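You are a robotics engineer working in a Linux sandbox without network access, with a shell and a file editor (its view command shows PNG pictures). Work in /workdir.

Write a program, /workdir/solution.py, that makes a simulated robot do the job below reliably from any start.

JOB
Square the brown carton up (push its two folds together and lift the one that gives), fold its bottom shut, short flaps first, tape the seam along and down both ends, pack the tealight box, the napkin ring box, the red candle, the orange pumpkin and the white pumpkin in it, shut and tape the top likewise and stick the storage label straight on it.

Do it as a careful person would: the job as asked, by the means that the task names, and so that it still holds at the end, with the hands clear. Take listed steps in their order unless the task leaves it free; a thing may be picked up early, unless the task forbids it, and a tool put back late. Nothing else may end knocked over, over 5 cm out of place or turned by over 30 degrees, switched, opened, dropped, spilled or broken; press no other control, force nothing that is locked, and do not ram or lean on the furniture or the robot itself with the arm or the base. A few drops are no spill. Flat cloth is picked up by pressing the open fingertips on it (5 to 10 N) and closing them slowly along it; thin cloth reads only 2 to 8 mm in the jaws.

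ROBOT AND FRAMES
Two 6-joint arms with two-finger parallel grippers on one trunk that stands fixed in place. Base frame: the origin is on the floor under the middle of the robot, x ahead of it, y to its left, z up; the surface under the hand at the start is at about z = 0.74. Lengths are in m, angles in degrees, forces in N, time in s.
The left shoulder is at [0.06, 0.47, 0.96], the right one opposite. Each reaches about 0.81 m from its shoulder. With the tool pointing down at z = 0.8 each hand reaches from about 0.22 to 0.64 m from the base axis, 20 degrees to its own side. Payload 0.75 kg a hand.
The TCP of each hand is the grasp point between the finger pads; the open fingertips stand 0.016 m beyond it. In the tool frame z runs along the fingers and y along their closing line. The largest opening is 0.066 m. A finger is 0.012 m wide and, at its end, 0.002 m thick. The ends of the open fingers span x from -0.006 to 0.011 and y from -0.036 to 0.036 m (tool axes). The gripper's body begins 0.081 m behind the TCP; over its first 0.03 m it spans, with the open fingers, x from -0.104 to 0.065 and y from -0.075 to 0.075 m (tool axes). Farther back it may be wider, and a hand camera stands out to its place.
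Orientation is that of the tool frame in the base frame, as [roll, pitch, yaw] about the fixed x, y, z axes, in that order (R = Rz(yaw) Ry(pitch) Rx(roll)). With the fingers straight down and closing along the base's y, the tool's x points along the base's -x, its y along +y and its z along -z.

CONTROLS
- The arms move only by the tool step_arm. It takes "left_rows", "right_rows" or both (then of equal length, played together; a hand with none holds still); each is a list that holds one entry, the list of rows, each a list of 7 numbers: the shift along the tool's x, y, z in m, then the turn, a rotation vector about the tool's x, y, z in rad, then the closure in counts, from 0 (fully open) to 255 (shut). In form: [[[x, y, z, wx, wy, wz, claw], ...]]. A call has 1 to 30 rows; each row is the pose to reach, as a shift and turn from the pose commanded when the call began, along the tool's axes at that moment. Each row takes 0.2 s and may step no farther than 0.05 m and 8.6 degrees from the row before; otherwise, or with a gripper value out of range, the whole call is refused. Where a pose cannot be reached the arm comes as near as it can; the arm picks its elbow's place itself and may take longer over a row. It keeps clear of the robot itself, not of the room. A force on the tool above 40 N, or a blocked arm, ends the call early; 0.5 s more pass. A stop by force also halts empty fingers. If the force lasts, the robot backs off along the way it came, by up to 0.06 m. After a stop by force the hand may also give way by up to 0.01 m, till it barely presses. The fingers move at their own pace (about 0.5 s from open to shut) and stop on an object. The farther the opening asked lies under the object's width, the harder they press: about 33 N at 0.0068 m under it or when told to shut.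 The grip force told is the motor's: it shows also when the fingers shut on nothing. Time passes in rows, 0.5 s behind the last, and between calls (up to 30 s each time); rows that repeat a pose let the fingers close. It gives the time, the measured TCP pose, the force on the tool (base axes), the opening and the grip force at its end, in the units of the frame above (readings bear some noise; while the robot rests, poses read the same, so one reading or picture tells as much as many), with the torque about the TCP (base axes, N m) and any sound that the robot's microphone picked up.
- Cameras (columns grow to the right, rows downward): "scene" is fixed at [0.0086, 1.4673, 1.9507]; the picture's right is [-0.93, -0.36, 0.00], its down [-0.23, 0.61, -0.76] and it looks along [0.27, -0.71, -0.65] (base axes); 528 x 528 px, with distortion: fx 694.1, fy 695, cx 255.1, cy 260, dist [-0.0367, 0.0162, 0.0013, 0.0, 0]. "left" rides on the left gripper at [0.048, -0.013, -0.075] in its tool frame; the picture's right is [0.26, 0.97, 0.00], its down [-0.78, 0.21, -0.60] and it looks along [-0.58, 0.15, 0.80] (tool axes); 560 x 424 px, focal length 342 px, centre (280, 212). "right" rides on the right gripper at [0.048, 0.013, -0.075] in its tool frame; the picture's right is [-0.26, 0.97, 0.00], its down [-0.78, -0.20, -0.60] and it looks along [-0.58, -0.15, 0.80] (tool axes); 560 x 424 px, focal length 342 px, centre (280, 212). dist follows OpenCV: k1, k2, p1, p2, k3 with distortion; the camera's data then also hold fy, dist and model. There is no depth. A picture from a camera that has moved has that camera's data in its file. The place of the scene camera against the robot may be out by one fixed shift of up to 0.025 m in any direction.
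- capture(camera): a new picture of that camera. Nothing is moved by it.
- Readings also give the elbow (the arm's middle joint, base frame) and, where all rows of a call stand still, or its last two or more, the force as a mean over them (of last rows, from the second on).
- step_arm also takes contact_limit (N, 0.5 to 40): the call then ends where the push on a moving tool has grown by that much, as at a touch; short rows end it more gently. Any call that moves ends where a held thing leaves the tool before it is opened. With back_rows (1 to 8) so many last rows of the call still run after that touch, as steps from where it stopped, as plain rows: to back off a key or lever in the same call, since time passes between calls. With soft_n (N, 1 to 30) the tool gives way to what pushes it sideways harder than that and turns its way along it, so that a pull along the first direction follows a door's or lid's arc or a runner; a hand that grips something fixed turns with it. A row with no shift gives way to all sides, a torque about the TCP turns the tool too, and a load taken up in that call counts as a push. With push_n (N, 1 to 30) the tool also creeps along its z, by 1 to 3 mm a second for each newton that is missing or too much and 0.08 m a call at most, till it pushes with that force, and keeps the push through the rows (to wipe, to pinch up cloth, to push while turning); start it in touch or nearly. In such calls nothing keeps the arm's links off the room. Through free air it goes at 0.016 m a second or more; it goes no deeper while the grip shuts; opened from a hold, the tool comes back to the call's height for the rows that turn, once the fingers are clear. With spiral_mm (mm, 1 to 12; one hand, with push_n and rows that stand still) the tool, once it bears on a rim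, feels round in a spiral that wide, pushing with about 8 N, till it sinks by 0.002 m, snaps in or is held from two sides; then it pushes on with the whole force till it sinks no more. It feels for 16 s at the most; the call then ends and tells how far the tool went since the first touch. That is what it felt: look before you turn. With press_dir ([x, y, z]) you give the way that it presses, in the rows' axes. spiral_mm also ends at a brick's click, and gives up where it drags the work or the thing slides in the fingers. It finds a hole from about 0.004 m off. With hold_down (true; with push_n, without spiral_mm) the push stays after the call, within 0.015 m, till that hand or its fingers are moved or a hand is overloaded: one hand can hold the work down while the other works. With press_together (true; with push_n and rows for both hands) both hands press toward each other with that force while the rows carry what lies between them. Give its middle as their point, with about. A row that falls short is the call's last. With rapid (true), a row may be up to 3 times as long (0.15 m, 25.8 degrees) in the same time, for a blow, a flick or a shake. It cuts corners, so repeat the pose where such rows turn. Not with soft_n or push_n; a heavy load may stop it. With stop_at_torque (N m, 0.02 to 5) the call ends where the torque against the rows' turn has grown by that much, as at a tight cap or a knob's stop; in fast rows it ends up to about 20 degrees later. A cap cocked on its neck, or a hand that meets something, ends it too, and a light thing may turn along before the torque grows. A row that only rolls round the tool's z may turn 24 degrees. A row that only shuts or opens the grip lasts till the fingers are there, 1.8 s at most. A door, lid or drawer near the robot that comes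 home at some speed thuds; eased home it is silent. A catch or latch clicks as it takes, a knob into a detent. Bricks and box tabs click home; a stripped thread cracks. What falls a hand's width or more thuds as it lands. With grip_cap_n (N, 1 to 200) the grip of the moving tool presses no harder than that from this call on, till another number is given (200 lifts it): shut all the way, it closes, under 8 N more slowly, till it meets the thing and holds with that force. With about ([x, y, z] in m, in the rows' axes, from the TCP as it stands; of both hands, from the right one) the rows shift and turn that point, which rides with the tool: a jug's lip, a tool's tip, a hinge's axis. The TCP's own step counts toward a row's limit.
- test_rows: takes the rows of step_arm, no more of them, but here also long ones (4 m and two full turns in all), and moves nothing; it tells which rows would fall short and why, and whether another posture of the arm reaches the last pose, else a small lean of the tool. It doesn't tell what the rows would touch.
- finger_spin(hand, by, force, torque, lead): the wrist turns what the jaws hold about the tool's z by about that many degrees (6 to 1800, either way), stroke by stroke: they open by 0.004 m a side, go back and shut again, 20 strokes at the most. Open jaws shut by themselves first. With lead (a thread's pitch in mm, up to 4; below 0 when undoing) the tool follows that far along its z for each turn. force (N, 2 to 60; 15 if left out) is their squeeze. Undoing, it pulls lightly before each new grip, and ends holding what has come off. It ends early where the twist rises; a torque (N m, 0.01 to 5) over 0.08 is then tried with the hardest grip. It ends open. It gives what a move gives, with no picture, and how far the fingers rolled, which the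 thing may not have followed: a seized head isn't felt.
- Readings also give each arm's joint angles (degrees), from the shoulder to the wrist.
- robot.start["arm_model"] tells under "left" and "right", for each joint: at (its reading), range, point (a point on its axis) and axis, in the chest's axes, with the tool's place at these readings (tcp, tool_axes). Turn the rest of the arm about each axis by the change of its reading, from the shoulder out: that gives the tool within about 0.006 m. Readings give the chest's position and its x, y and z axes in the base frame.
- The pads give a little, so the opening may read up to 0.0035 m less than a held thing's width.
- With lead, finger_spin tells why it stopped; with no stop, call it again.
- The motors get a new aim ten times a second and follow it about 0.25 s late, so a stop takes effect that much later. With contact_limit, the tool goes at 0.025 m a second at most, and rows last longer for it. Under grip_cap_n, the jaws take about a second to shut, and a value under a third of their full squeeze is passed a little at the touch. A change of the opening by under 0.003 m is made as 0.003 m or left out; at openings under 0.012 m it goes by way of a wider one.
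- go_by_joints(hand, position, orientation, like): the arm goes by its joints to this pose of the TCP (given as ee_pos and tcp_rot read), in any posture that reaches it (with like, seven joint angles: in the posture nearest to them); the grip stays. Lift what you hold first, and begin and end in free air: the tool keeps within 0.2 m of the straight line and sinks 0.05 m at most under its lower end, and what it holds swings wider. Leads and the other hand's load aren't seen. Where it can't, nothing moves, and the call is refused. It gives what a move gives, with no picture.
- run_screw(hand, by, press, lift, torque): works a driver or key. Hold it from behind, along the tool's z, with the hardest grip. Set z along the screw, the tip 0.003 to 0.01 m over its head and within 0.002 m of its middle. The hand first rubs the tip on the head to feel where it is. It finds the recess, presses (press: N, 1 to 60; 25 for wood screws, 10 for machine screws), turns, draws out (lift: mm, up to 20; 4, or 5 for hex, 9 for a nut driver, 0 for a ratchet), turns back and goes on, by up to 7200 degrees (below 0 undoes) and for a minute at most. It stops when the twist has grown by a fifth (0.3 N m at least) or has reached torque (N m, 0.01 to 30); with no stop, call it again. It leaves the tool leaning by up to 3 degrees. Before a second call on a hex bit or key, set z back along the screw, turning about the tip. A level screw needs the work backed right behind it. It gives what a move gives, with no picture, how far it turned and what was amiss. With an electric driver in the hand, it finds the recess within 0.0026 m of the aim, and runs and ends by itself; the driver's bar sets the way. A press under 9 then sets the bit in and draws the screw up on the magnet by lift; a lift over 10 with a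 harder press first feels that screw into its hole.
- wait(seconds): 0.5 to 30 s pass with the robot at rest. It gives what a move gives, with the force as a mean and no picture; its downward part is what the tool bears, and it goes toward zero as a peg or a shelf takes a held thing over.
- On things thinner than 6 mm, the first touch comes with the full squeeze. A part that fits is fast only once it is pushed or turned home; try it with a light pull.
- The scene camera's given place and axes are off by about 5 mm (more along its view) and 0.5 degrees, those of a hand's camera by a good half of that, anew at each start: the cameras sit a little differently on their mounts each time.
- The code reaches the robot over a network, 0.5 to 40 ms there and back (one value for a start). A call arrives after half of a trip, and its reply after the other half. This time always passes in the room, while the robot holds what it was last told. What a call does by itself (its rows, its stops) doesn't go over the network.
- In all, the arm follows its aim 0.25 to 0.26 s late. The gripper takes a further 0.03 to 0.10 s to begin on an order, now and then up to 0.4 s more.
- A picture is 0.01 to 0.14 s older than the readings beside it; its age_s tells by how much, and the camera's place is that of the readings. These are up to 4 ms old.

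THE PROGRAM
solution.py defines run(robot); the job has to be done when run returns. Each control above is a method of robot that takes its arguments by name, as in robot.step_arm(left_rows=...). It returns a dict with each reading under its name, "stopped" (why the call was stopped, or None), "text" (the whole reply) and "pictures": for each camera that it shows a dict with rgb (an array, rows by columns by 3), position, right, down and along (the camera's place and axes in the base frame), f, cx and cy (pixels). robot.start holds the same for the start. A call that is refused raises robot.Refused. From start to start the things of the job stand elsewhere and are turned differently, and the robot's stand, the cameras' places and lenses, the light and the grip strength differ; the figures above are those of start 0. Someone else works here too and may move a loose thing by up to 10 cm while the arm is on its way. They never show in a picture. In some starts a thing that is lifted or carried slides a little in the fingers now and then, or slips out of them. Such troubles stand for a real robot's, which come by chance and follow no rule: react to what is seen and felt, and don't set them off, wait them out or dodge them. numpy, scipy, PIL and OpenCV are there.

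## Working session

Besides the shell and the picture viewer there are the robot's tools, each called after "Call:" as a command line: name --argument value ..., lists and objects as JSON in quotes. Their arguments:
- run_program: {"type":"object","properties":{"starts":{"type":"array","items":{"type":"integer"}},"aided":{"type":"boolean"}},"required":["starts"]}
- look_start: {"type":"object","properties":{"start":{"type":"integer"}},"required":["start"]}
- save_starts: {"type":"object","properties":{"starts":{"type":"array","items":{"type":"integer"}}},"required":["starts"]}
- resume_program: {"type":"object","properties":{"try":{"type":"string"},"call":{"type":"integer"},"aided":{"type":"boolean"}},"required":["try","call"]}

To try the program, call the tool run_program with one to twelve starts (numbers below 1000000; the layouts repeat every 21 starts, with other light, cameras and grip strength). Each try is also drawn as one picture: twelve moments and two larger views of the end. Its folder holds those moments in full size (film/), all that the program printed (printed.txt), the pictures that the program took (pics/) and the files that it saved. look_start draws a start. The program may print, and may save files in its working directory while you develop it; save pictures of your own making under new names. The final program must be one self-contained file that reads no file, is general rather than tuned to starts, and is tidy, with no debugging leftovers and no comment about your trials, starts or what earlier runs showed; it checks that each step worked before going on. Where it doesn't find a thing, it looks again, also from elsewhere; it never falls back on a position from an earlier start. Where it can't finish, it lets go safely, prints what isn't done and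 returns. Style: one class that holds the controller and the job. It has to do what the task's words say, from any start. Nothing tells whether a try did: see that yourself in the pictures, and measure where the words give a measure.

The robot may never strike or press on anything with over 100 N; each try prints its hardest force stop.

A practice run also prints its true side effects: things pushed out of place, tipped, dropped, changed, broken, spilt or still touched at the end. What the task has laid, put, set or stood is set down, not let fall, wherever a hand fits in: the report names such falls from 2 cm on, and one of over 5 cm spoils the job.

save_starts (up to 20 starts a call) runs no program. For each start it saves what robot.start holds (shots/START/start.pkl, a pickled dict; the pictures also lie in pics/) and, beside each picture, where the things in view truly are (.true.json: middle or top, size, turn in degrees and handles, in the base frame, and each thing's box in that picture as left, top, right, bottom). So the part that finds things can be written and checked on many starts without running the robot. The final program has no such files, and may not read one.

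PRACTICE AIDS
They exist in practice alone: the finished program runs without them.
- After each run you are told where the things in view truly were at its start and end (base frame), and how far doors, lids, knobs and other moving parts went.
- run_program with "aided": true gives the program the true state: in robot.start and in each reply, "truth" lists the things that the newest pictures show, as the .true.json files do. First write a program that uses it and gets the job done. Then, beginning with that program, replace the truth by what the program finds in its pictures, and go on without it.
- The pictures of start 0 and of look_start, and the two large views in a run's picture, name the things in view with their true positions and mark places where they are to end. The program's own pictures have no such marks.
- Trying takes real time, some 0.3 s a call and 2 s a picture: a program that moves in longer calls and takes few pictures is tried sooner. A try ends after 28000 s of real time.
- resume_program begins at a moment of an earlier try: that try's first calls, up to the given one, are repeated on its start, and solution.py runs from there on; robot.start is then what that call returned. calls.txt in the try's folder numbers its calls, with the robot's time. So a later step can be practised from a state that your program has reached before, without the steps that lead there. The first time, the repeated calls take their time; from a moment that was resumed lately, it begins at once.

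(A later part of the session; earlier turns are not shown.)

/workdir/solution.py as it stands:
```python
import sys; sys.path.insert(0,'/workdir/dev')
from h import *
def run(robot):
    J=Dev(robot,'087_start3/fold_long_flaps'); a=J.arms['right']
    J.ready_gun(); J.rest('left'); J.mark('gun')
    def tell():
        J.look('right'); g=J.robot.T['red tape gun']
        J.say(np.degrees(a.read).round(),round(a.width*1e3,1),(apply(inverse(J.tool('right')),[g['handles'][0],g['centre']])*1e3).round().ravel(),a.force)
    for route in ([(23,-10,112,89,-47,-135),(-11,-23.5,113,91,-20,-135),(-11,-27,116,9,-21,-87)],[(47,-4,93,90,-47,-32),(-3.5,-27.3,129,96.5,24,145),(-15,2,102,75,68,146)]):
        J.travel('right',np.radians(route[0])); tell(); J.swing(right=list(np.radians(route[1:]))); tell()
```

```bash
cd /workdir && cat dev/h.py dev/go.py dev/sum.sh dev/lg.sh; sed -n 108,150p src/10_ctrl.py
```

```text
import sys, os, pickle, time
sys.path.insert(0,'/workdir/dev')
from job import *
np.set_printoptions(precision=4,suppress=True,linewidth=200)
DRY=[]
class Proxy:
    def __init__(s,r): s.r=r; s.n=0; s.start=r.start; s.Refused=r.Refused; s.T={}; s.fresh=set(); s.up(r.start)
    def up(s,x):
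        s.fresh=set()
        for t in x.get('truth',[]) or []:
            n=t['name'].replace('brown carton ',''); s.T[n]=t; s.fresh.add(n)
    def __getattr__(s,k):
        f=getattr(s.r,k)
        def g(**a):
            x=f(**a); s.n+=1; s.up(x)
            extra=[l for l in x['text'].split('\n') if not l.startswith(('time:','left_','right_','chest','taken','stops so far','stopped in','heard: rip')) and 'joints allow' not in l]
            if x.get('stopped') or extra: [print(f'[{s.n}] !! {k}',x.get('stopped'),extra,file=f,flush=True) for f in (open('log.txt','a'),)]
            return x
        return g
class Dev(CartonPacker):
    def __init__(self,robot,state=None):
        if state is None: super().__init__(Proxy(robot))
        else:
            d=pickle.load(open(state if state[0]=='/' else '/workdir/runs/'+state+'.pkl','rb')); n=d.pop('_n'); T=d.pop('_T')
            self.__dict__.update(d); self.robot=Proxy(robot); self.robot.n=n; self.robot.T={**T,**self.robot.T}; self.heard=''
            fresh=CartonPacker(robot) if 'left_joint angles' in robot.start else None
            for h in HANDS:
                for k,v in fresh.arms[h].__dict__.items(): self.arms[h].__dict__.setdefault(k,v)
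            for k,v in fresh.__dict__.items(): self.__dict__.setdefault(k,v)
            if 'time' in robot.start: print('resumed',n,self.reply['time'],robot.start['time'])
        os.makedirs('v',exist_ok=True)
    def say(self,*a): print(f'[{self.robot.n} {self.reply["time"]:.0f}s]',*[round(float(x),4) if isinstance(x,(float,np.floating)) else x for x in a],flush=True,file=open('log.txt','a'))
    def note(self,reply):
        super().note(reply)
        with open('log.pk','ab') as f: pickle.dump({h:(self.robot.n,reply['time'],a.sent,a.read,a.goal,a.push,np.array(reply[h+'_force']),np.array(reply[h+'_moment']),a.width) for h,a in self.arms.items()},f)
        return reply
    def mark(self,name):
        self.note(self.robot.wait(seconds=0.5))
        d={k:v for k,v in self.__dict__.items() if k!='robot'}; d['_n']=self.robot.n; d['_T']=self.robot.T
        pickle.dump(d,open(name+'.pkl','wb')); self.say('MARK',name)
    def look(self,hand,tag=''):
        v=super().look(hand); v.truth={k:self.robot.T[k] for k in self.robot.fresh}; v.tools={h:self.tool(h) for h in HANDS}; v.n=self.robot.n
        pickle.dump(v,open(f'v/{self.robot.n:04d}_{hand}{tag}.pkl','wb')); cv2.imwrite(f'v/{self.robot.n:04d}_{hand}{tag}.jpg',v.rgb[...,::-1])
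        return v
    def report_carton(self,c,q,views):
        T=self.robot.T; e=''
        if 'left wall' in T and 'right wall' in T:
            B=true_box(self,0); e='err %s y%.1f'%(((c.frame-B)[:3,3]*1e3).round(),(np.degrees(np.arctan2(-c.frame[0,1],c.frame[1,1])-np.arctan2(B[1,0],B[0,0]))+90)%180-90)
        self.say('carton q%.2f'%q,e,'skew %.1f'%c.skew,c.upper.round()); self.st('',''); pickle.dump((self.carton,c,[v.n for v in views]),open(f'v/{self.robot.n:04d}.fit','wb'))
        for v in views: cv2.imwrite(f'v/{v.n:04d}_fit.jpg',draw(v,carton_solids(c)))
    def report_thing(self,name,frame,match,q):
        t=self.robot.T.get({GUN:'red tape gun',LABEL:'storage label'}.get(name,name)); e=''
        if t: e=((frame[:3,3]-np.array(t['handles'][0] if name==GUN else t['centre']))*1e3).round(),'y%.0f'%((np.degrees(np.arctan2(frame[1,0],frame[0,0]))-t['yaw']+45)%90-45)
        self.say('see',name,'m%.2f q%.2f'%(match,q),*e)
    def report_gun(self,frame=None,q=0,views=(),tag=''):
        arm=self.arms['right']; G=self.tool('right')@arm.grip; g=self.robot.T.get('red tape gun'); B=self.carton.frame
        if frame is not None:
            D=inverse(G)@frame; self.say('gun fit q%.2f'%q,(D[:3,3]*1e3).round(),np.degrees(rotvec(D[:3,:3])).round(1)); G=frame
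            for v in views:
                im=np.ascontiguousarray(v.rgb[...,::-1]); im[~v.clear]//=2
                for _,p in SHAPES[GUN]+[(0,lathe([(.012,-.025),(.012,.025)],ROLLER[:2]))]: cv2.polylines(im,[cv2.convexHull(project(v,apply(G,p))[0].round().astype(np.int32))],True,(255,255,0))
                cv2.imwrite(f'v/{v.n:04d}_fit.jpg',im)
        e=''
        if g:
            hd=np.array(g['handles'][0]); d=G[:3,:3].T@(np.array(g['centre'])-hd); T=self.robot.T
            sw=np.cross(unit([.0934,.017,0]),unit(d)); ro=hd+G[:3,:3]@cv2.Rodrigues(sw)[0]@[.2345,-.035,0]
            e='true',(apply(inverse(true_box(self,0)),ro)*1e3).round().astype(int),'sw',np.degrees(sw[1:]).round().astype(int)
        self.say(tag,(apply(inverse(B)@G,ROLLER)*1e3).round().astype(int),*e,'w%.1f F%d q2 %.1f'%(arm.width*1e3,np.linalg.norm(arm.force),np.degrees(arm.asked-arm.read)[1]),self.heard.replace('heard: ',''))
    def report_label(self,tag,q=0,frame=None,views=()):
        if not views: self.snap()
        t=self.robot.T.get('storage label'); arm=self.arms['right']; e=''
        if t:
            F=self.tool('right')@arm.grip if arm.holds and tag!='laid' else self.carton.frame@pose(.058*Z,turn(Z,90))
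            e=(apply(inverse(F),t['centre'])*1e3).round(),'tilt',t['tilt'],'y%.0f'%((t['yaw']-np.degrees(np.arctan2(F[1,1],F[0,1]))+45)%90-45)
        if frame is not None: D=inverse(F)@frame if t else frame; e=(*e,'fit',(D[:3,3]*1e3).round(),np.degrees(rotvec(D[:3,:3])).round(1))
        for v in views:
            im=np.ascontiguousarray(v.rgb[...,::-1]); cv2.polylines(im,[cv2.convexHull(project(v,apply(frame,SHAPES[LABEL][0][1]))[0].round().astype(np.int32))],True,(255,0,0)); cv2.imwrite(f'v/{v.n:04d}_fit.jpg',im)
        self.say('label',tag,'q%.2f'%q,*e)
    def attempt(self,step,*d):
        self.stepname=step.__name__+''.join('_'+x.split()[0] for x in d[:1] if x not in HANDS)
        while os.path.exists(self.stepname+'.pkl'): self.stepname+='2'
        self.say('STEP',self.stepname)
        if step.__name__=='let_go' and not getattr(self,'LETGO',0): return
        ok=super().attempt(step,*d)
        if ok: self.done=getattr(self,'done',0)+1; self.mark(self.stepname)
        return ok
    def complain(self,t):
        import traceback
        self.nt=getattr(self,'nt',0)+1; self.say('TROUBLE',self.nt,self.stepname,str(t)[:130],'@',' '.join(f'{f.name}:{f.lineno}' for f in traceback.extract_tb(t.__traceback__)[1:]))
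        self.snap('_trouble'); self.mark(f'trouble{self.nt}')
    def go_on(self,most=99):
        """work() without the steps already done"""
        A,k=self.attempt,[0]; d0=getattr(self,'done',0)
        def att(*a):
            k[0]+=1
            return True if k[0]<=d0 or k[0]>d0+most else A(*a)
        type(self).attempt,old=(lambda s,*a:att(*a)),type(self).attempt
        self.work()
    def plan(self,hand,path_of,options=((),),*a,**k): return super().plan(hand,path_of,getattr(self,'FORCE',{}).get(path_of.__name__,options),*a,**k)
    def snap(self,tag=''):
        p=self.robot.capture(camera='scene')['pictures']['scene']; cv2.imwrite(f'v/{self.robot.n:04d}_scene{tag}.jpg',p['rgb'][...,::-1])
    def st(self,tag='',hands='lr'):
        T=self.robot.T; F=self.robot.fresh
        a=' '.join(''.join(w[0] for w in n.split())+f'={T[n]["now"]:.1f}' for n in sorted(F) if 'now' in T[n] and abs(T[n]['now'])>0.6 and not('bottom' in n and abs(T[n]['now']-90)<.6) and n!='back wall' and not(n=='left wall' and 'right wall' in F))
        c=T['brown carton'] if 'brown carton' in F else None
        self.say(tag,a,'C(%d %d %d y%d t%d)'%(*np.round(np.array(c['centre'])*1e3),c['yaw'],c['tilt']) if c else '',*['|%s e%d,%d,%d F%.1f,%.1f,%.0f w%.1f'%(h[0],*np.round((self.tool(h)-self.goal(h))[:3,3]*1e3),*self.felt(h),self.arms[h].width*1e3) for h in HANDS if h[0] in hands])

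def readlog(run):
    out=[]
    with open(f'/workdir/runs/{run}/log.pk','rb') as f:
        while True:
            try: out.append(pickle.load(f))
            except EOFError: return out
def true_box(J,off=(-0.001,0.005,0)):
    T=J.robot.T; l,r=np.array(T['left wall']['centre']),np.array(T['right wall']['centre']); d=l-r
    return pose((l+r)/2+off,turn(Z,np.degrees(np.arctan2(-d[0],d[1]))))

def draw(v,solids):
    im=np.ascontiguousarray(v.rgb[...,::-1]); im[~v.clear]//=2
    P=np.vstack([apply(f,corners(-h,h)) for f,h in solids]); l,t=along_lines(P,np.vstack([BLOCK_EDGES+k for k in range(0,len(P),8)]),.006)
    S=P[l[:,0]]*(1-t)+P[l[:,1]]*t
    for c,r in project(v,S[~hidden(v.frame[:3,3],S,solids)])[0].round().astype(int):
        if 0<=c<560 and 0<=r<424: im[r,c]=(255,255,0)
    return im
"""go.py STATE step step ...  -> writes solution.py"""
import sys,build; build.write(); u=build.undefined(); any(u) and print("UNDEFINED",u[0],"unused",u[1])
st=sys.argv[1]; steps=sys.argv[2:]
open('/workdir/solution.py','w').write(f'''import sys; sys.path.insert(0,'/workdir/dev')
from h import *
def run(robot):
    J=Dev(robot{'' if st=='-' else ','+repr(st)})
    for s in {steps!r}:
        exec(s if '.' in s else 'J.'+s+('' if '(' in s else '()'))
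        if '.' not in s: J.mark(s.split('(')[0]+('2' if os.path.exists(s.split('(')[0]+'.pkl') else ''))
''')
#!/bin/bash
# sum.sh RUN : troubles and last step per start
for d in $(ls -dv /workdir/runs/$1_start*); do echo "== $(basename $d): $(grep -h STEP $d/log.txt | tail -1) $(tail -1 $d/printed.txt | cut -c1-40)"; grep -h TROUBLE $d/log.txt | sed 's/a move fell short: stopped in //; s/; the commanded pose is now the measured one//; s/ (the readings.*@/ @/; s/TROUBLE //' | cut -c1-${W:-190} | head -${N:-5}; done
#!/bin/bash
cut -c1-150 /workdir/runs/$1/log.txt | sed 's/  */ /g; s/\[ /[/g; s/ [0-9]*s\]/]/; s/ F[0-9]* q2 [-.0-9]*//; s/true/t/'

# Colours against the table's, in logs: red over green, blue over green, and green from darkest to lightest.
COLOURS = {"wood": [(0.02, -0.04, -1.2, 0.4), (-0.07, 0.1, -1.2, 0.5), (0.1, -0.13, -1.2, -0.1), (0.18, -0.13, -1.5, -0.4),
                    (-0.15, 0.17, 0.0, 0.5), (-0.12, 0.27, 0.1, 0.6)],
           "other": [(0.2, 0.2, -1.0, 0.1), (-0.28, 0.43, -3.0, -0.4), (-0.05, 0.28, -3.0, -1.0)],
           "green": [(-0.95, 0.08, -0.6, 0.3), (-0.7, 0.15, -1.2, 0.5), (-0.5, 0.0, -1.8, -0.3)],
           "blue": [(-0.62, 0.86, -1.2, 0.3), (-0.48, 0.7, -0.5, 0.5), (-0.36, 0.7, -1.8, -0.7)],
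           "red": [(0.95, 0.25, -2.0, -0.3), (0.7, 0.15, -2.0, -0.9), (0.5, 0.39, -1.5, 0.0)],
           "orange": [(0.45, -0.55, -1.3, 0.4), (0.16, -0.52, -0.8, 0.4), (0.3, -0.27, -0.4, 0.6), (0.18, 0.0, 0.1, 0.7)],
           "white": [(-0.31, 0.42, -0.1, 2.0), (-0.24, 0.34, 0.55, 2.0)]}

# The loose things, each as convex parts with their colours, and how high its frame lies above the table.
GUN, LABEL = "tape gun", "label"
PUMPKIN = lathe([(0.016, -0.019), (0.0245, -0.011), (0.027, 0.0), (0.0245, 0.011), (0.016, 0.019)])
SHAPES = {"tealight box": [(("green",), corners((-0.041, -0.021, -0.018), (0.041, 0.021, 0.018)))],
          "napkin ring box": [(("blue",), corners((-0.045, -0.0225, -0.02), (0.045, 0.0225, 0.02)))],
          "red candle": [(("red",), lathe([(0.024, -0.019), (0.024, 0.019)]))],
          "orange pumpkin": [(("orange",), PUMPKIN)],
          "white pumpkin": [(("white",), PUMPKIN)],
          LABEL: [(("white",), corners((-0.057, -0.038, 0), (0.057, 0.038, 0)))],
          GUN: [(("red",), corners((-0.047, -0.0105, -0.014), (0.081, 0.0105, 0.014))),
                (("red",), lathe([(0.037, 0.024)], (0.137, 0.027))),
                (("red", "orange"), lathe([(0.0535, -0.024), (0.0535, 0.024)], (0.137, 0.027)))]}
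REST_HEIGHT = {"tealight box": 0.018, "napkin ring box": 0.02, "red candle": 0.019, "orange pumpkin": 0.019,
               "white pumpkin": 0.019, LABEL: 0.075, GUN: 0.029}
ITEMS = ("tealight box", "napkin ring box", "red candle", "orange pumpkin", "white pumpkin")
SEARCH = 50
DROOP = 12
ROUND = ("red candle", "orange pumpkin", "white pumpkin")
ROLLER, ROLLER_RADIUS = np.array([0.2405, -0.035, 0.0]), 0.012
GUN_GRIP = pose([0.0655, 0, 0.012], aim(-Z, -Y))
GUN_MASS, GUN_MIDDLE = 0.5, (0.128, 0.01, 0)
GUN_TURNS = list(itertools.product((68, 60), (0, -15, -30, 15, -45, 35, -70, 60, -100), (0, 3, 5, 7, 9, 11)))

# Taping: the roller's run along the seam and its press there, its heights on an end wall, and the spots to be covered.
SEAM, TOP_PRESS = (-0.1, 0.114), 7.0
END_SPOTS = np.array([0.014, 0.033, 0.052])
TAPE_SPOTS = [*[(np.array([0, -END, z]), -Y) for z in (0.008, 0.028, 0.048)],
              *[(np.array([0, y, TOP]), Z) for y in np.linspace(-0.109, 0.109, 12)],
              *[(np.array([0, END, z]), Y) for z in (0.048, 0.028, 0.008)]]

# Between which openings the jaws hold a thing.
HELD_WIDTH, ITEM_WIDTH = {GUN: (0.017, 0.027), LABEL: (-0.002, 0.004)}, (0.034, 0.06)
```

```bash
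cd /workdir && for d in runs/087_start* runs/086_start0; do echo $d $(stat -c '%y' $d/take_stock.pkl | cut -c6-19) $(stat -c '%y' $d/log.txt | cut -c6-19) $(tail -1 $d/log.txt | cut -c1-20); done; cd dev && python go.py - 'J.go_on(4)' && cat ../solution.py
```

```text
runs/087_start1 01-03 16:11:37 01-03 16:32:16 [187 514s] MARK let_
runs/087_start16 01-03 16:11:25 01-03 16:33:10 [436 823s] MARK let_
runs/087_start2 01-03 16:11:16 01-03 16:28:47 [404 663s] MARK let_
runs/087_start3 01-03 16:11:35 01-03 16:55:00 [1016 1673s] MARK le
runs/087_start4 01-03 16:11:35 01-03 16:58:59 [921 1593s] MARK let
runs/087_start5 01-03 16:11:17 01-03 16:23:06 [181 329s] MARK let_
runs/087_start6 01-03 16:11:03 01-03 16:29:56 [158 454s] MARK let_
runs/087_start8 01-03 16:11:15 01-03 16:29:15 [218 458s] MARK let_
runs/086_start0 01-03 13:12:37 01-03 13:48:28 [1019 1818s] MARK re
import sys; sys.path.insert(0,'/workdir/dev')
from h import *
def run(robot):
    J=Dev(robot)
    for s in ['J.go_on(4)']:
        exec(s if '.' in s else 'J.'+s+('' if '(' in s else '()'))
        if '.' not in s: J.mark(s.split('(')[0]+('2' if os.path.exists(s.split('(')[0]+'.pkl') else ''))
```

Call:
run_program --starts '[1,4,5,6,8,7]' --aided true

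```text
start 1: the program ran to its end; ended at 478 s after 170 calls; force stops 0; side effects: none; picture: runs/090_start1/film.png
truly, at the start (base frame, m): brown carton middle [0.45, 0.085, 0.742], turned -90.0 degrees; tealight box middle [0.555, 0.48, 0.758], turned -160.0 degrees; brown carton inside top [0.4, 0.085, 0.828], turned -90.0 degrees; napkin ring box middle [0.46, 0.36, 0.76], turned 80.0 degrees; red candle middle [0.641, 0.157, 0.761], turned 159.0 degrees; orange pumpkin middle [0.371, 0.466, 0.762], turned -78.0 degrees; white pumpkin middle [0.514, 0.253, 0.762], turned 175.0 degrees; storage label middle [0.675, -0.34, 0.815], turned -90.0 degrees; brown carton back bottom flap middle [0.351, -0.085, 0.752], turned to 0.0 degrees (shut 90.0, open 0.0); brown carton front bottom flap middle [0.351, 0.085, 0.742], turned to 0.0 degrees (shut 90.0, open 0.0); brown carton back wall middle [0.45, -0.085, 0.752], turned to 178.0 degrees (shut 90.0, open 0.0); brown carton left bottom flap middle [0.355, 0.12, 0.749], turned to 0.0 degrees (shut 90.0, open 0.0); brown carton left wall middle [0.45, 0.12, 0.749], turned to 2.0 degrees (shut 90.0, open 0.0); brown carton back top flap middle [0.549, -0.085, 0.752], turned to 0.0 degrees (shut 90.0, open 0.0); brown carton front top flap middle [0.549, 0.085, 0.742], turned to 0.0 degrees (shut 90.0, open 0.0); brown carton left top flap middle [0.545, 0.12, 0.749], turned to 0.0 degrees (shut 90.0, open 0.0)
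truly, at the end (base frame, m): brown carton middle [0.432, 0.189, 0.862], turned -93.0 degrees; tealight box middle [0.555, 0.48, 0.758], turned -160.0 degrees; napkin ring box middle [0.46, 0.36, 0.76], turned 80.0 degrees; red candle middle [0.641, 0.157, 0.761], turned 159.0 degrees; orange pumpkin middle [0.371, 0.466, 0.762], turned -78.0 degrees; white pumpkin middle [0.514, 0.253, 0.762], turned 175.0 degrees; storage label middle [0.675, -0.34, 0.815], turned -90.0 degrees; brown carton left bottom flap middle [0.333, 0.125, 0.983], turned to 0.0 degrees (shut 90.0, open 0.0); brown carton left wall middle [0.427, 0.12, 0.983], turned to 81.7 degrees (shut 90.0, open 0.0); brown carton back bottom flap middle [0.322, 0.022, 0.863], turned to -0.0 degrees (shut 90.0, open 0.0); brown carton front bottom flap middle [0.333, 0.195, 0.862], turned to 0.0 degrees (shut 90.0, open 0.0); brown carton back wall middle [0.421, 0.016, 0.863], turned to 98.3 degrees (shut 90.0, open 0.0); brown carton left top flap middle [0.522, 0.114, 0.983], turned to 0.0 degrees (shut 90.0, open 0.0); brown carton right bottom flap middle [0.331, 0.091, 0.742], turned to 0.7 degrees (shut 90.0, open 0.0); brown carton back top flap middle [0.52, 0.01, 0.863], turned to -0.0 degrees (shut 90.0, open 0.0); brown carton front top flap middle [0.53, 0.183, 0.862], turned to 0.0 degrees (shut 90.0, open 0.0)
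truly, parts that move: brown carton back bottom flap turns from 90 (shut) to 0 (open) degrees: 0 at the start, 0 to 0 on the way, -0 at the end; brown carton front bottom flap turns from 90 (shut) to 0 (open) degrees: 0 at the start, 0 to 0 on the way, 0 at the end; brown carton back wall turns from 90 (shut) to 0 (open) degrees: 178 at the start, 46.1 to 178 on the way, 98.3 at the end; brown carton left bottom flap turns from 90 (shut) to 0 (open) degrees: 0 at the start, 0 to 0 on the way, 0 at the end; brown carton left wall turns from 90 (shut) to 0 (open) degrees: 2 at the start, 2 to 133.9 on the way, 81.7 at the end; brown carton back top flap turns from 90 (shut) to 0 (open) degrees: 0 at the start, 0 to 0 on the way, -0 at the end; brown carton front top flap turns from 90 (shut) to 0 (open) degrees: 0 at the start, 0 to 0 on the way, 0 at the end; brown carton left top flap turns from 90 (shut) to 0 (open) degrees: 0 at the start, 0 to 0 on the way, 0 at the end
Not done: square the carton up; stand it bottom up; fold the bottom's short flaps; fold the bottom's long flaps; tape the bottom and put the gun back; lay it down; set it upright; pack the tealight box; pack the napkin ring box; pack the red candle; pack the orange pumpkin; pack the white pumpkin; fold the top's short flaps; fold the top's long flaps; tape the top and put the gun back; lay the label on; press the label on; bring the hands clear.

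start 4: the program ran to its end; ended at 160 s after 110 calls; force stops 0; side effects: none; picture: runs/090_start4/film.png
truly, at the start (base frame, m): brown carton middle [0.326, 0.064, 0.742], turned -86.0 degrees; tealight box middle [0.476, 0.435, 0.758], turned 132.0 degrees; brown carton inside top [0.277, 0.06, 0.828], turned -86.0 degrees; napkin ring box middle [0.307, 0.352, 0.76], turned 16.0 degrees; red candle middle [0.655, 0.123, 0.761], turned 97.0 degrees; orange pumpkin middle [0.438, 0.31, 0.762], turned 76.0 degrees; white pumpkin middle [0.571, 0.2, 0.762], turned 41.0 degrees; storage label middle [0.646, -0.39, 0.815], turned -91.0 degrees; brown carton back wall middle [0.34, -0.105, 0.752], turned to 178.0 degrees (shut 90.0, open 0.0); brown carton back top flap middle [0.438, -0.097, 0.752], turned to 0.0 degrees (shut 90.0, open 0.0); brown carton back bottom flap middle [0.241, -0.113, 0.752], turned to 0.0 degrees (shut 90.0, open 0.0); brown carton left wall middle [0.324, 0.099, 0.749], turned to 2.0 degrees (shut 90.0, open 0.0); brown carton front top flap middle [0.425, 0.072, 0.742], turned to 0.0 degrees (shut 90.0, open 0.0); brown carton front bottom flap middle [0.228, 0.057, 0.742], turned to 0.0 degrees (shut 90.0, open 0.0); brown carton left top flap middle [0.418, 0.107, 0.749], turned to 0.0 degrees (shut 90.0, open 0.0); brown carton left bottom flap middle [0.229, 0.092, 0.749], turned to 0.0 degrees (shut 90.0, open 0.0)
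truly, at the end (base frame, m): brown carton middle [0.288, -0.097, 0.881], turned -55.0 degrees; tealight box middle [0.476, 0.435, 0.758], turned 132.0 degrees; napkin ring box middle [0.307, 0.352, 0.76], turned 16.0 degrees; red candle middle [0.655, 0.123, 0.761], turned 97.0 degrees; orange pumpkin middle [0.438, 0.31, 0.762], turned 76.0 degrees; white pumpkin middle [0.571, 0.2, 0.762], turned 41.0 degrees; storage label middle [0.646, -0.39, 0.815], turned -91.0 degrees; brown carton left wall middle [0.295, 0.045, 0.881], turned to 83.6 degrees (shut 90.0, open 0.0); brown carton right wall middle [0.435, -0.154, 0.881], turned to 83.6 degrees (shut 90.0, open 0.0); brown carton left bottom flap middle [0.295, 0.045, 0.976], turned to 0.0 degrees (shut 90.0, open 0.0); brown carton right top flap middle [0.434, -0.154, 0.787], turned to 0.0 degrees (shut 90.0, open 0.0); brown carton right bottom flap middle [0.434, -0.154, 0.976], turned to 0.0 degrees (shut 90.0, open 0.0); brown carton left top flap middle [0.295, 0.045, 0.787], turned to 0.0 degrees (shut 90.0, open 0.0); brown carton back wall middle [0.44, -0.013, 0.881], turned to 96.4 degrees (shut 90.0, open 0.0); brown carton back top flap middle [0.44, -0.013, 0.783], turned to 0.1 degrees (shut 90.0, open 0.0); brown carton back bottom flap middle [0.44, -0.013, 0.98], turned to 0.1 degrees (shut 90.0, open 0.0)
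truly, parts that move: brown carton back wall turns from 90 (shut) to 0 (open) degrees: 178 at the start, 47.1 to 178 on the way, 96.4 at the end; brown carton back top flap turns from 90 (shut) to 0 (open) degrees: 0 at the start, 0 to 0.1 on the way, 0.1 at the end; brown carton back bottom flap turns from 90 (shut) to 0 (open) degrees: 0 at the start, 0 to 0.1 on the way, 0.1 at the end; brown carton left wall turns from 90 (shut) to 0 (open) degrees: 2 at the start, 2 to 132.9 on the way, 83.6 at the end; brown carton front top flap turns from 90 (shut) to 0 (open) degrees: 0 at the start, 0 to 0.1 on the way, 0.1 at the end; brown carton front bottom flap turns from 90 (shut) to 0 (open) degrees: 0 at the start, -1.6 to 0 on the way, -1.5 at the end; brown carton left top flap turns from 90 (shut) to 0 (open) degrees: 0 at the start, 0 to 0 on the way, 0 at the end; brown carton left bottom flap turns from 90 (shut) to 0 (open) degrees: 0 at the start, 0 to 0 on the way, 0 at the end
The carton is packed, taped and labelled.

start 5: the program ran to its end; ended at 174 s after 116 calls; force stops 0; side effects: none; picture: runs/090_start5/film.png
truly, at the start (base frame, m): brown carton middle [0.45, -0.015, 0.742], turned -90.0 degrees; tealight box middle [0.5, 0.196, 0.758], turned 86.0 degrees; brown carton inside top [0.4, -0.015, 0.828], turned -90.0 degrees; napkin ring box middle [0.525, 0.389, 0.76], turned -142.0 degrees; red candle middle [0.638, 0.074, 0.761], turned 150.0 degrees; orange pumpkin middle [0.412, 0.186, 0.762], turned -51.0 degrees; white pumpkin middle [0.377, 0.388, 0.762], turned 151.0 degrees; storage label middle [0.675, -0.44, 0.815], turned -90.0 degrees; brown carton back bottom flap middle [0.351, -0.185,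 0.752], turned to 0.0 degrees (shut 90.0, open 0.0); brown carton front bottom flap middle [0.351, -0.015, 0.742], turned to 0.0 degrees (shut 90.0, open 0.0); brown carton right bottom flap middle [0.355, -0.22, 0.745], turned to -0.0 degrees (shut 90.0, open 0.0); brown carton left bottom flap middle [0.355, 0.02, 0.749], turned to 0.0 degrees (shut 90.0, open 0.0); brown carton back wall middle [0.45, -0.185, 0.752], turned to 178.0 degrees (shut 90.0, open 0.0); brown carton left wall middle [0.45, 0.02, 0.749], turned to 2.0 degrees (shut 90.0, open 0.0); brown carton right wall middle [0.45, -0.22, 0.745], turned to 2.0 degrees (shut 90.0, open 0.0); brown carton back top flap middle [0.549, -0.185, 0.752], turned to 0.0 degrees (shut 90.0, open 0.0)
truly, at the end (base frame, m): brown carton middle [0.304, -0.101, 0.881], turned -55.0 degrees; brown carton inside top [0.375, -0.051, 0.931], turned -55.0 degrees; napkin ring box middle [0.525, 0.389, 0.76], turned -142.0 degrees; red candle middle [0.638, 0.074, 0.761], turned 150.0 degrees; storage label middle [0.675, -0.44, 0.815], turned -90.0 degrees; brown carton right wall middle [0.449, -0.157, 0.881], turned to 85.0 degrees (shut 90.0, open 0.0); brown carton left wall middle [0.309, 0.042, 0.881], turned to 85.0 degrees (shut 90.0, open 0.0); brown carton left bottom flap middle [0.309, 0.042, 0.976], turned to 0.0 degrees (shut 90.0, open 0.0); brown carton right bottom flap middle [0.449, -0.157, 0.976], turned to 0.0 degrees (shut 90.0, open 0.0); brown carton right top flap middle [0.449, -0.157, 0.787], turned to 0.0 degrees (shut 90.0, open 0.0); brown carton back wall middle [0.454, -0.013, 0.881], turned to 95.0 degrees (shut 90.0, open 0.0); brown carton back bottom flap middle [0.454, -0.013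, 0.98], turned to 0.1 degrees (shut 90.0, open 0.0); brown carton back top flap middle [0.454, -0.013, 0.783], turned to 0.1 degrees (shut 90.0, open 0.0); brown carton front bottom flap middle [0.304, -0.101, 0.98], turned to 0.1 degrees (shut 90.0, open 0.0); brown carton front top flap middle [0.304, -0.101, 0.783], turned to 0.0 degrees (shut 90.0, open 0.0); red tape gun middle [0.429, -0.456, 0.769], turned 10.0 degrees
truly, parts that move: brown carton back bottom flap turns from 90 (shut) to 0 (open) degrees: 0 at the start, 0 to 0.1 on the way, 0.1 at the end; brown carton front bottom flap turns from 90 (shut) to 0 (open) degrees: 0 at the start, 0 to 0.1 on the way, 0.1 at the end; brown carton right bottom flap turns from 90 (shut) to 0 (open) degrees: -0 at the start, -0 to -0 on the way, 0 at the end; brown carton left bottom flap turns from 90 (shut) to 0 (open) degrees: 0 at the start, 0 to 0 on the way, 0 at the end; brown carton back wall turns from 90 (shut) to 0 (open) degrees: 178 at the start, 45 to 178 on the way, 95 at the end; brown carton left wall turns from 90 (shut) to 0 (open) degrees: 2 at the start, 2 to 135 on the way, 85 at the end; brown carton right wall turns from 90 (shut) to 0 (open) degrees: 2 at the start, 2 to 135 on the way, 85 at the end; brown carton back top flap turns from 90 (shut) to 0 (open) degrees: 0 at the start, 0 to 0.1 on the way, 0.1 at the end
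The carton is packed, taped and labelled.

start 6: the program ran to its end; ended at 158 s after 105 calls; force stops 0; side effects: none; picture: runs/090_start6/film.png
truly, at the start (base frame, m): brown carton middle [0.419, 0.028, 0.742], turned -88.0 degrees; tealight box middle [0.494, 0.504, 0.758], turned -179.0 degrees; brown carton inside top [0.369, 0.026, 0.828], turned -88.0 degrees; napkin ring box middle [0.692, 0.147, 0.76], turned -78.0 degrees; red candle middle [0.472, 0.336, 0.761], turned -9.0 degrees; orange pumpkin middle [0.325, 0.465, 0.762], turned -76.0 degrees; white pumpkin middle [0.338, 0.261, 0.762], turned 51.0 degrees; storage label middle [0.675, -0.34, 0.815], turned -90.0 degrees; brown carton front bottom flap middle [0.32, 0.024, 0.742], turned to 0.0 degrees (shut 90.0, open 0.0); brown carton left bottom flap middle [0.322, 0.059, 0.749], turned to 0.0 degrees (shut 90.0, open 0.0); brown carton back bottom flap middle [0.326, -0.146, 0.752], turned to 0.0 degrees (shut 90.0, open 0.0); brown carton left wall middle [0.417, 0.063, 0.749], turned to 2.0 degrees (shut 90.0, open 0.0); brown carton right bottom flap middle [0.332, -0.18, 0.745], turned to -0.0 degrees (shut 90.0, open 0.0); brown carton back wall middle [0.425, -0.142, 0.752], turned to 178.0 degrees (shut 90.0, open 0.0); brown carton right wall middle [0.426, -0.177, 0.745], turned to 2.0 degrees (shut 90.0, open 0.0); brown carton left top flap middle [0.512, 0.067, 0.749], turned to 0.0 degrees (shut 90.0, open 0.0)
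truly, at the end (base frame, m): brown carton middle [0.307, -0.101, 0.881], turned -54.0 degrees; tealight box middle [0.494, 0.504, 0.758], turned -179.0 degrees; napkin ring box middle [0.692, 0.147, 0.76], turned -78.0 degrees; orange pumpkin middle [0.325, 0.465, 0.762], turned -76.0 degrees; storage label middle [0.675, -0.34, 0.815], turned -90.0 degrees; brown carton right wall middle [0.452, -0.153, 0.881], turned to 85.4 degrees (shut 90.0, open 0.0); brown carton left wall middle [0.309, 0.043, 0.881], turned to 85.4 degrees (shut 90.0, open 0.0); brown carton right bottom flap middle [0.452, -0.153, 0.976], turned to 0.2 degrees (shut 90.0, open 0.0); brown carton left bottom flap middle [0.309, 0.043, 0.976], turned to 0.0 degrees (shut 90.0, open 0.0); brown carton right top flap middle [0.452, -0.153, 0.787], turned to -0.0 degrees (shut 90.0, open 0.0); brown carton left top flap middle [0.309, 0.043, 0.787], turned to 0.0 degrees (shut 90.0, open 0.0); brown carton back wall middle [0.454, -0.009, 0.881], turned to 94.6 degrees (shut 90.0, open 0.0); brown carton back bottom flap middle [0.454, -0.009, 0.98], turned to 0.1 degrees (shut 90.0, open 0.0); brown carton back top flap middle [0.454, -0.009, 0.783], turned to 0.1 degrees (shut 90.0, open 0.0); brown carton front bottom flap middle [0.307, -0.101, 0.98], turned to 0.4 degrees (shut 90.0, open 0.0); red tape gun middle [0.429, -0.356, 0.769], turned 10.0 degrees
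truly, parts that move: brown carton front bottom flap turns from 90 (shut) to 0 (open) degrees: 0 at the start, 0 to 0.6 on the way, 0.4 at the end; brown carton left bottom flap turns from 90 (shut) to 0 (open) degrees: 0 at the start, 0 to 0 on the way, 0 at the end; brown carton back bottom flap turns from 90 (shut) to 0 (open) degrees: 0 at the start, 0 to 0.1 on the way, 0.1 at the end; brown carton left wall turns from 90 (shut) to 0 (open) degrees: 2 at the start, 2 to 135 on the way, 85.4 at the end; brown carton right bottom flap turns from 90 (shut) to 0 (open) degrees: -0 at the start, -0 to 0.2 on the way, 0.2 at the end; brown carton back wall turns from 90 (shut) to 0 (open) degrees: 178 at the start, 45 to 178 on the way, 94.6 at the end; brown carton right wall turns from 90 (shut) to 0 (open) degrees: 2 at the start, 2 to 135 on the way, 85.4 at the end; brown carton left top flap turns from 90 (shut) to 0 (open) degrees: 0 at the start, 0 to 0 on the way, 0 at the end
The carton is packed, taped and labelled.

start 8: the program ran to its end; ended at 363 s after 175 calls; force stops 0; side effects: none; picture: runs/090_start8/film.png
truly, at the start (base frame, m): brown carton middle [0.499, -0.054, 0.742], turned -92.0 degrees; tealight box middle [0.321, 0.159, 0.758], turned -178.0 degrees; brown carton inside top [0.449, -0.052, 0.828], turned -92.0 degrees; napkin ring box middle [0.411, 0.26, 0.76], turned -88.0 degrees; red candle middle [0.46, 0.365, 0.761], turned -110.0 degrees; orange pumpkin middle [0.515, 0.259, 0.762], turned 2.0 degrees; white pumpkin middle [0.437, 0.158, 0.762], turned -142.0 degrees; storage label middle [0.682, -0.48, 0.815], turned -76.0 degrees; brown carton front bottom flap middle [0.4, -0.05, 0.742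], turned to 0.0 degrees (shut 90.0, open 0.0); brown carton left bottom flap middle [0.405, -0.015, 0.749], turned to 0.0 degrees (shut 90.0, open 0.0); brown carton back bottom flap middle [0.394, -0.22, 0.752], turned to 0.0 degrees (shut 90.0, open 0.0); brown carton right bottom flap middle [0.397, -0.255, 0.745], turned to -0.0 degrees (shut 90.0, open 0.0); brown carton left wall middle [0.5, -0.019, 0.749], turned to 2.0 degrees (shut 90.0, open 0.0); brown carton back wall middle [0.493, -0.224, 0.752], turned to 178.0 degrees (shut 90.0, open 0.0); brown carton left top flap middle [0.595, -0.022, 0.749], turned to 0.0 degrees (shut 90.0, open 0.0); brown carton front top flap middle [0.597, -0.057, 0.742], turned to 0.0 degrees (shut 90.0, open 0.0)
truly, at the end (base frame, m): brown carton middle [0.494, 0.077, 0.767], turned -76.0 degrees; tealight box middle [0.321, 0.159, 0.758], turned -178.0 degrees; brown carton inside top [0.45, 0.047, 0.852], turned -76.0 degrees; napkin ring box middle [0.411, 0.26, 0.76], turned -88.0 degrees; red candle middle [0.46, 0.365, 0.761], turned -110.0 degrees; orange pumpkin middle [0.515, 0.259, 0.762], turned 2.0 degrees; storage label middle [0.682, -0.48, 0.815], turned -76.0 degrees; brown carton back bottom flap middle [0.434, -0.092, 0.853], turned to 0.5 degrees (shut 90.0, open 0.0); brown carton left bottom flap middle [0.391, 0.096, 0.837], turned to 0.4 degrees (shut 90.0, open 0.0); brown carton back wall middle [0.53, -0.068, 0.853], turned to 138.7 degrees (shut 90.0, open 0.0); brown carton right bottom flap middle [0.448, -0.133, 0.784], turned to 1.1 degrees (shut 90.0, open 0.0); brown carton front bottom flap middle [0.398, 0.053, 0.767], turned to -0.2 degrees (shut 90.0, open 0.0); brown carton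 left wall middle [0.484, 0.119, 0.837], turned to 41.3 degrees (shut 90.0, open 0.0); brown carton right wall middle [0.541, -0.11, 0.783], turned to 41.3 degrees (shut 90.0, open 0.0); brown carton back top flap middle [0.626, -0.044, 0.853], turned to 0.4 degrees (shut 90.0, open 0.0); brown carton left top flap middle [0.576, 0.142, 0.837], turned to 0.3 degrees (shut 90.0, open 0.0)
truly, parts that move: brown carton front bottom flap turns from 90 (shut) to 0 (open) degrees: 0 at the start, -0.2 to 0.1 on the way, -0.2 at the end; brown carton left bottom flap turns from 90 (shut) to 0 (open) degrees: 0 at the start, 0 to 0.4 on the way, 0.4 at the end; brown carton back bottom flap turns from 90 (shut) to 0 (open) degrees: 0 at the start, 0 to 0.5 on the way, 0.5 at the end; brown carton right bottom flap turns from 90 (shut) to 0 (open) degrees: -0 at the start, -0.1 to 1.1 on the way, 1.1 at the end; brown carton left wall turns from 90 (shut) to 0 (open) degrees: 2 at the start, 2 to 111.3 on the way, 41.3 at the end; brown carton back wall turns from 90 (shut) to 0 (open) degrees: 178 at the start, 68.7 to 178 on the way, 138.7 at the end; brown carton left top flap turns from 90 (shut) to 0 (open) degrees: 0 at the start, 0 to 0.3 on the way, 0.3 at the end; brown carton front top flap turns from 90 (shut) to 0 (open) degrees: 0 at the start, 0 to 0.4 on the way, 0.4 at the end
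Not done: square the carton up; stand it bottom up; fold the bottom's short flaps; fold the bottom's long flaps; tape the bottom and put the gun back; lay it down; set it upright; pack the tealight box; pack the napkin ring box; pack the red candle; pack the orange pumpkin; pack the white pumpkin; fold the top's short flaps; fold the top's long flaps; tape the top and put the gun back; lay the label on; press the label on; bring the hands clear.

start 7: the program ran to its end; ended at 390 s after 153 calls; force stops 0; side effects: none; picture: runs/090_start7/film.png
truly, at the start (base frame, m): brown carton middle [0.5, -0.038, 0.742], turned -82.0 degrees; tealight box middle [0.554, 0.301, 0.758], turned -136.0 degrees; brown carton inside top [0.451, -0.045, 0.828], turned -82.0 degrees; napkin ring box middle [0.495, 0.424, 0.76], turned 149.0 degrees; red candle middle [0.499, 0.146, 0.761], turned 87.0 degrees; orange pumpkin middle [0.358, 0.21, 0.762], turned -171.0 degrees; white pumpkin middle [0.374, 0.292, 0.762], turned -177.0 degrees; storage label middle [0.689, -0.444, 0.815], turned -126.0 degrees; brown carton front bottom flap middle [0.402, -0.053, 0.742], turned to 0.0 degrees (shut 90.0, open 0.0); brown carton left bottom flap middle [0.401, -0.017, 0.749], turned to 0.0 degrees (shut 90.0, open 0.0); brown carton left wall middle [0.495, -0.003, 0.749], turned to 2.0 degrees (shut 90.0, open 0.0); brown carton back bottom flap middle [0.427, -0.221, 0.752], turned to 0.0 degrees (shut 90.0, open 0.0); brown carton left top flap middle [0.589, 0.01, 0.749], turned to 0.0 degrees (shut 90.0, open 0.0); brown carton back wall middle [0.525, -0.206, 0.752], turned to 178.0 degrees (shut 90.0, open 0.0); brown carton front top flap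 middle [0.598, -0.024, 0.742], turned to 0.0 degrees (shut 90.0, open 0.0)
truly, at the end (base frame, m): brown carton middle [0.497, 0.066, 0.771], turned -60.0 degrees; tealight box middle [0.554, 0.301, 0.758], turned -136.0 degrees; brown carton inside top [0.465, 0.022, 0.855], turned -60.0 degrees; napkin ring box middle [0.495, 0.424, 0.76], turned 149.0 degrees; orange pumpkin middle [0.358, 0.21, 0.762], turned -171.0 degrees; white pumpkin middle [0.374, 0.292, 0.762], turned -177.0 degrees; storage label middle [0.689, -0.444, 0.815], turned -126.0 degrees; brown carton left bottom flap middle [0.395, 0.052, 0.841], turned to 0.2 degrees (shut 90.0, open 0.0); brown carton back bottom flap middle [0.489, -0.117, 0.849], turned to 0.1 degrees (shut 90.0, open 0.0); brown carton front bottom flap middle [0.411, 0.016, 0.772], turned to 0.4 degrees (shut 90.0, open 0.0); brown carton left wall middle [0.477, 0.1, 0.842], turned to 40.0 degrees (shut 90.0, open 0.0); brown carton back wall middle [0.574, -0.068, 0.849], turned to 140.0 degrees (shut 90.0, open 0.0); brown carton right bottom flap middle [0.512, -0.15, 0.779], turned to 1.1 degrees (shut 90.0, open 0.0); brown carton right wall middle [0.594, -0.102, 0.779], turned to 40.0 degrees (shut 90.0, open 0.0); brown carton left top flap middle [0.559, 0.148, 0.841], turned to 0.1 degrees (shut 90.0, open 0.0); brown carton back top flap middle [0.66, -0.018, 0.849], turned to 0.0 degrees (shut 90.0, open 0.0)
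truly, parts that move: brown carton front bottom flap turns from 90 (shut) to 0 (open) degrees: 0 at the start, 0 to 0.4 on the way, 0.4 at the end; brown carton left bottom flap turns from 90 (shut) to 0 (open) degrees: 0 at the start, 0 to 0.2 on the way, 0.2 at the end; brown carton left wall turns from 90 (shut) to 0 (open) degrees: 2 at the start, 2 to 111.7 on the way, 40 at the end; brown carton back bottom flap turns from 90 (shut) to 0 (open) degrees: 0 at the start, 0 to 0.1 on the way, 0.1 at the end; brown carton left top flap turns from 90 (shut) to 0 (open) degrees: 0 at the start, 0 to 0.1 on the way, 0.1 at the end; brown carton back wall turns from 90 (shut) to 0 (open) degrees: 178 at the start, 68.3 to 178 on the way, 140 at the end; brown carton front top flap turns from 90 (shut) to 0 (open) degrees: 0 at the start, 0 to 0.2 on the way, 0.2 at the end; brown carton back top flap turns from 90 (shut) to 0 (open) degrees: 0 at the start, 0 to 0 on the way, 0 at the end
Not done: square the carton up; stand it bottom up; fold the bottom's short flaps; fold the bottom's long flaps; tape the bottom and put the gun back; lay it down; set it upright; pack the tealight box; pack the napkin ring box; pack the red candle; pack the orange pumpkin; pack the white pumpkin; fold the top's short flaps; fold the top's long flaps; tape the top and put the gun back; lay the label on; press the label on; bring the hands clear.
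```

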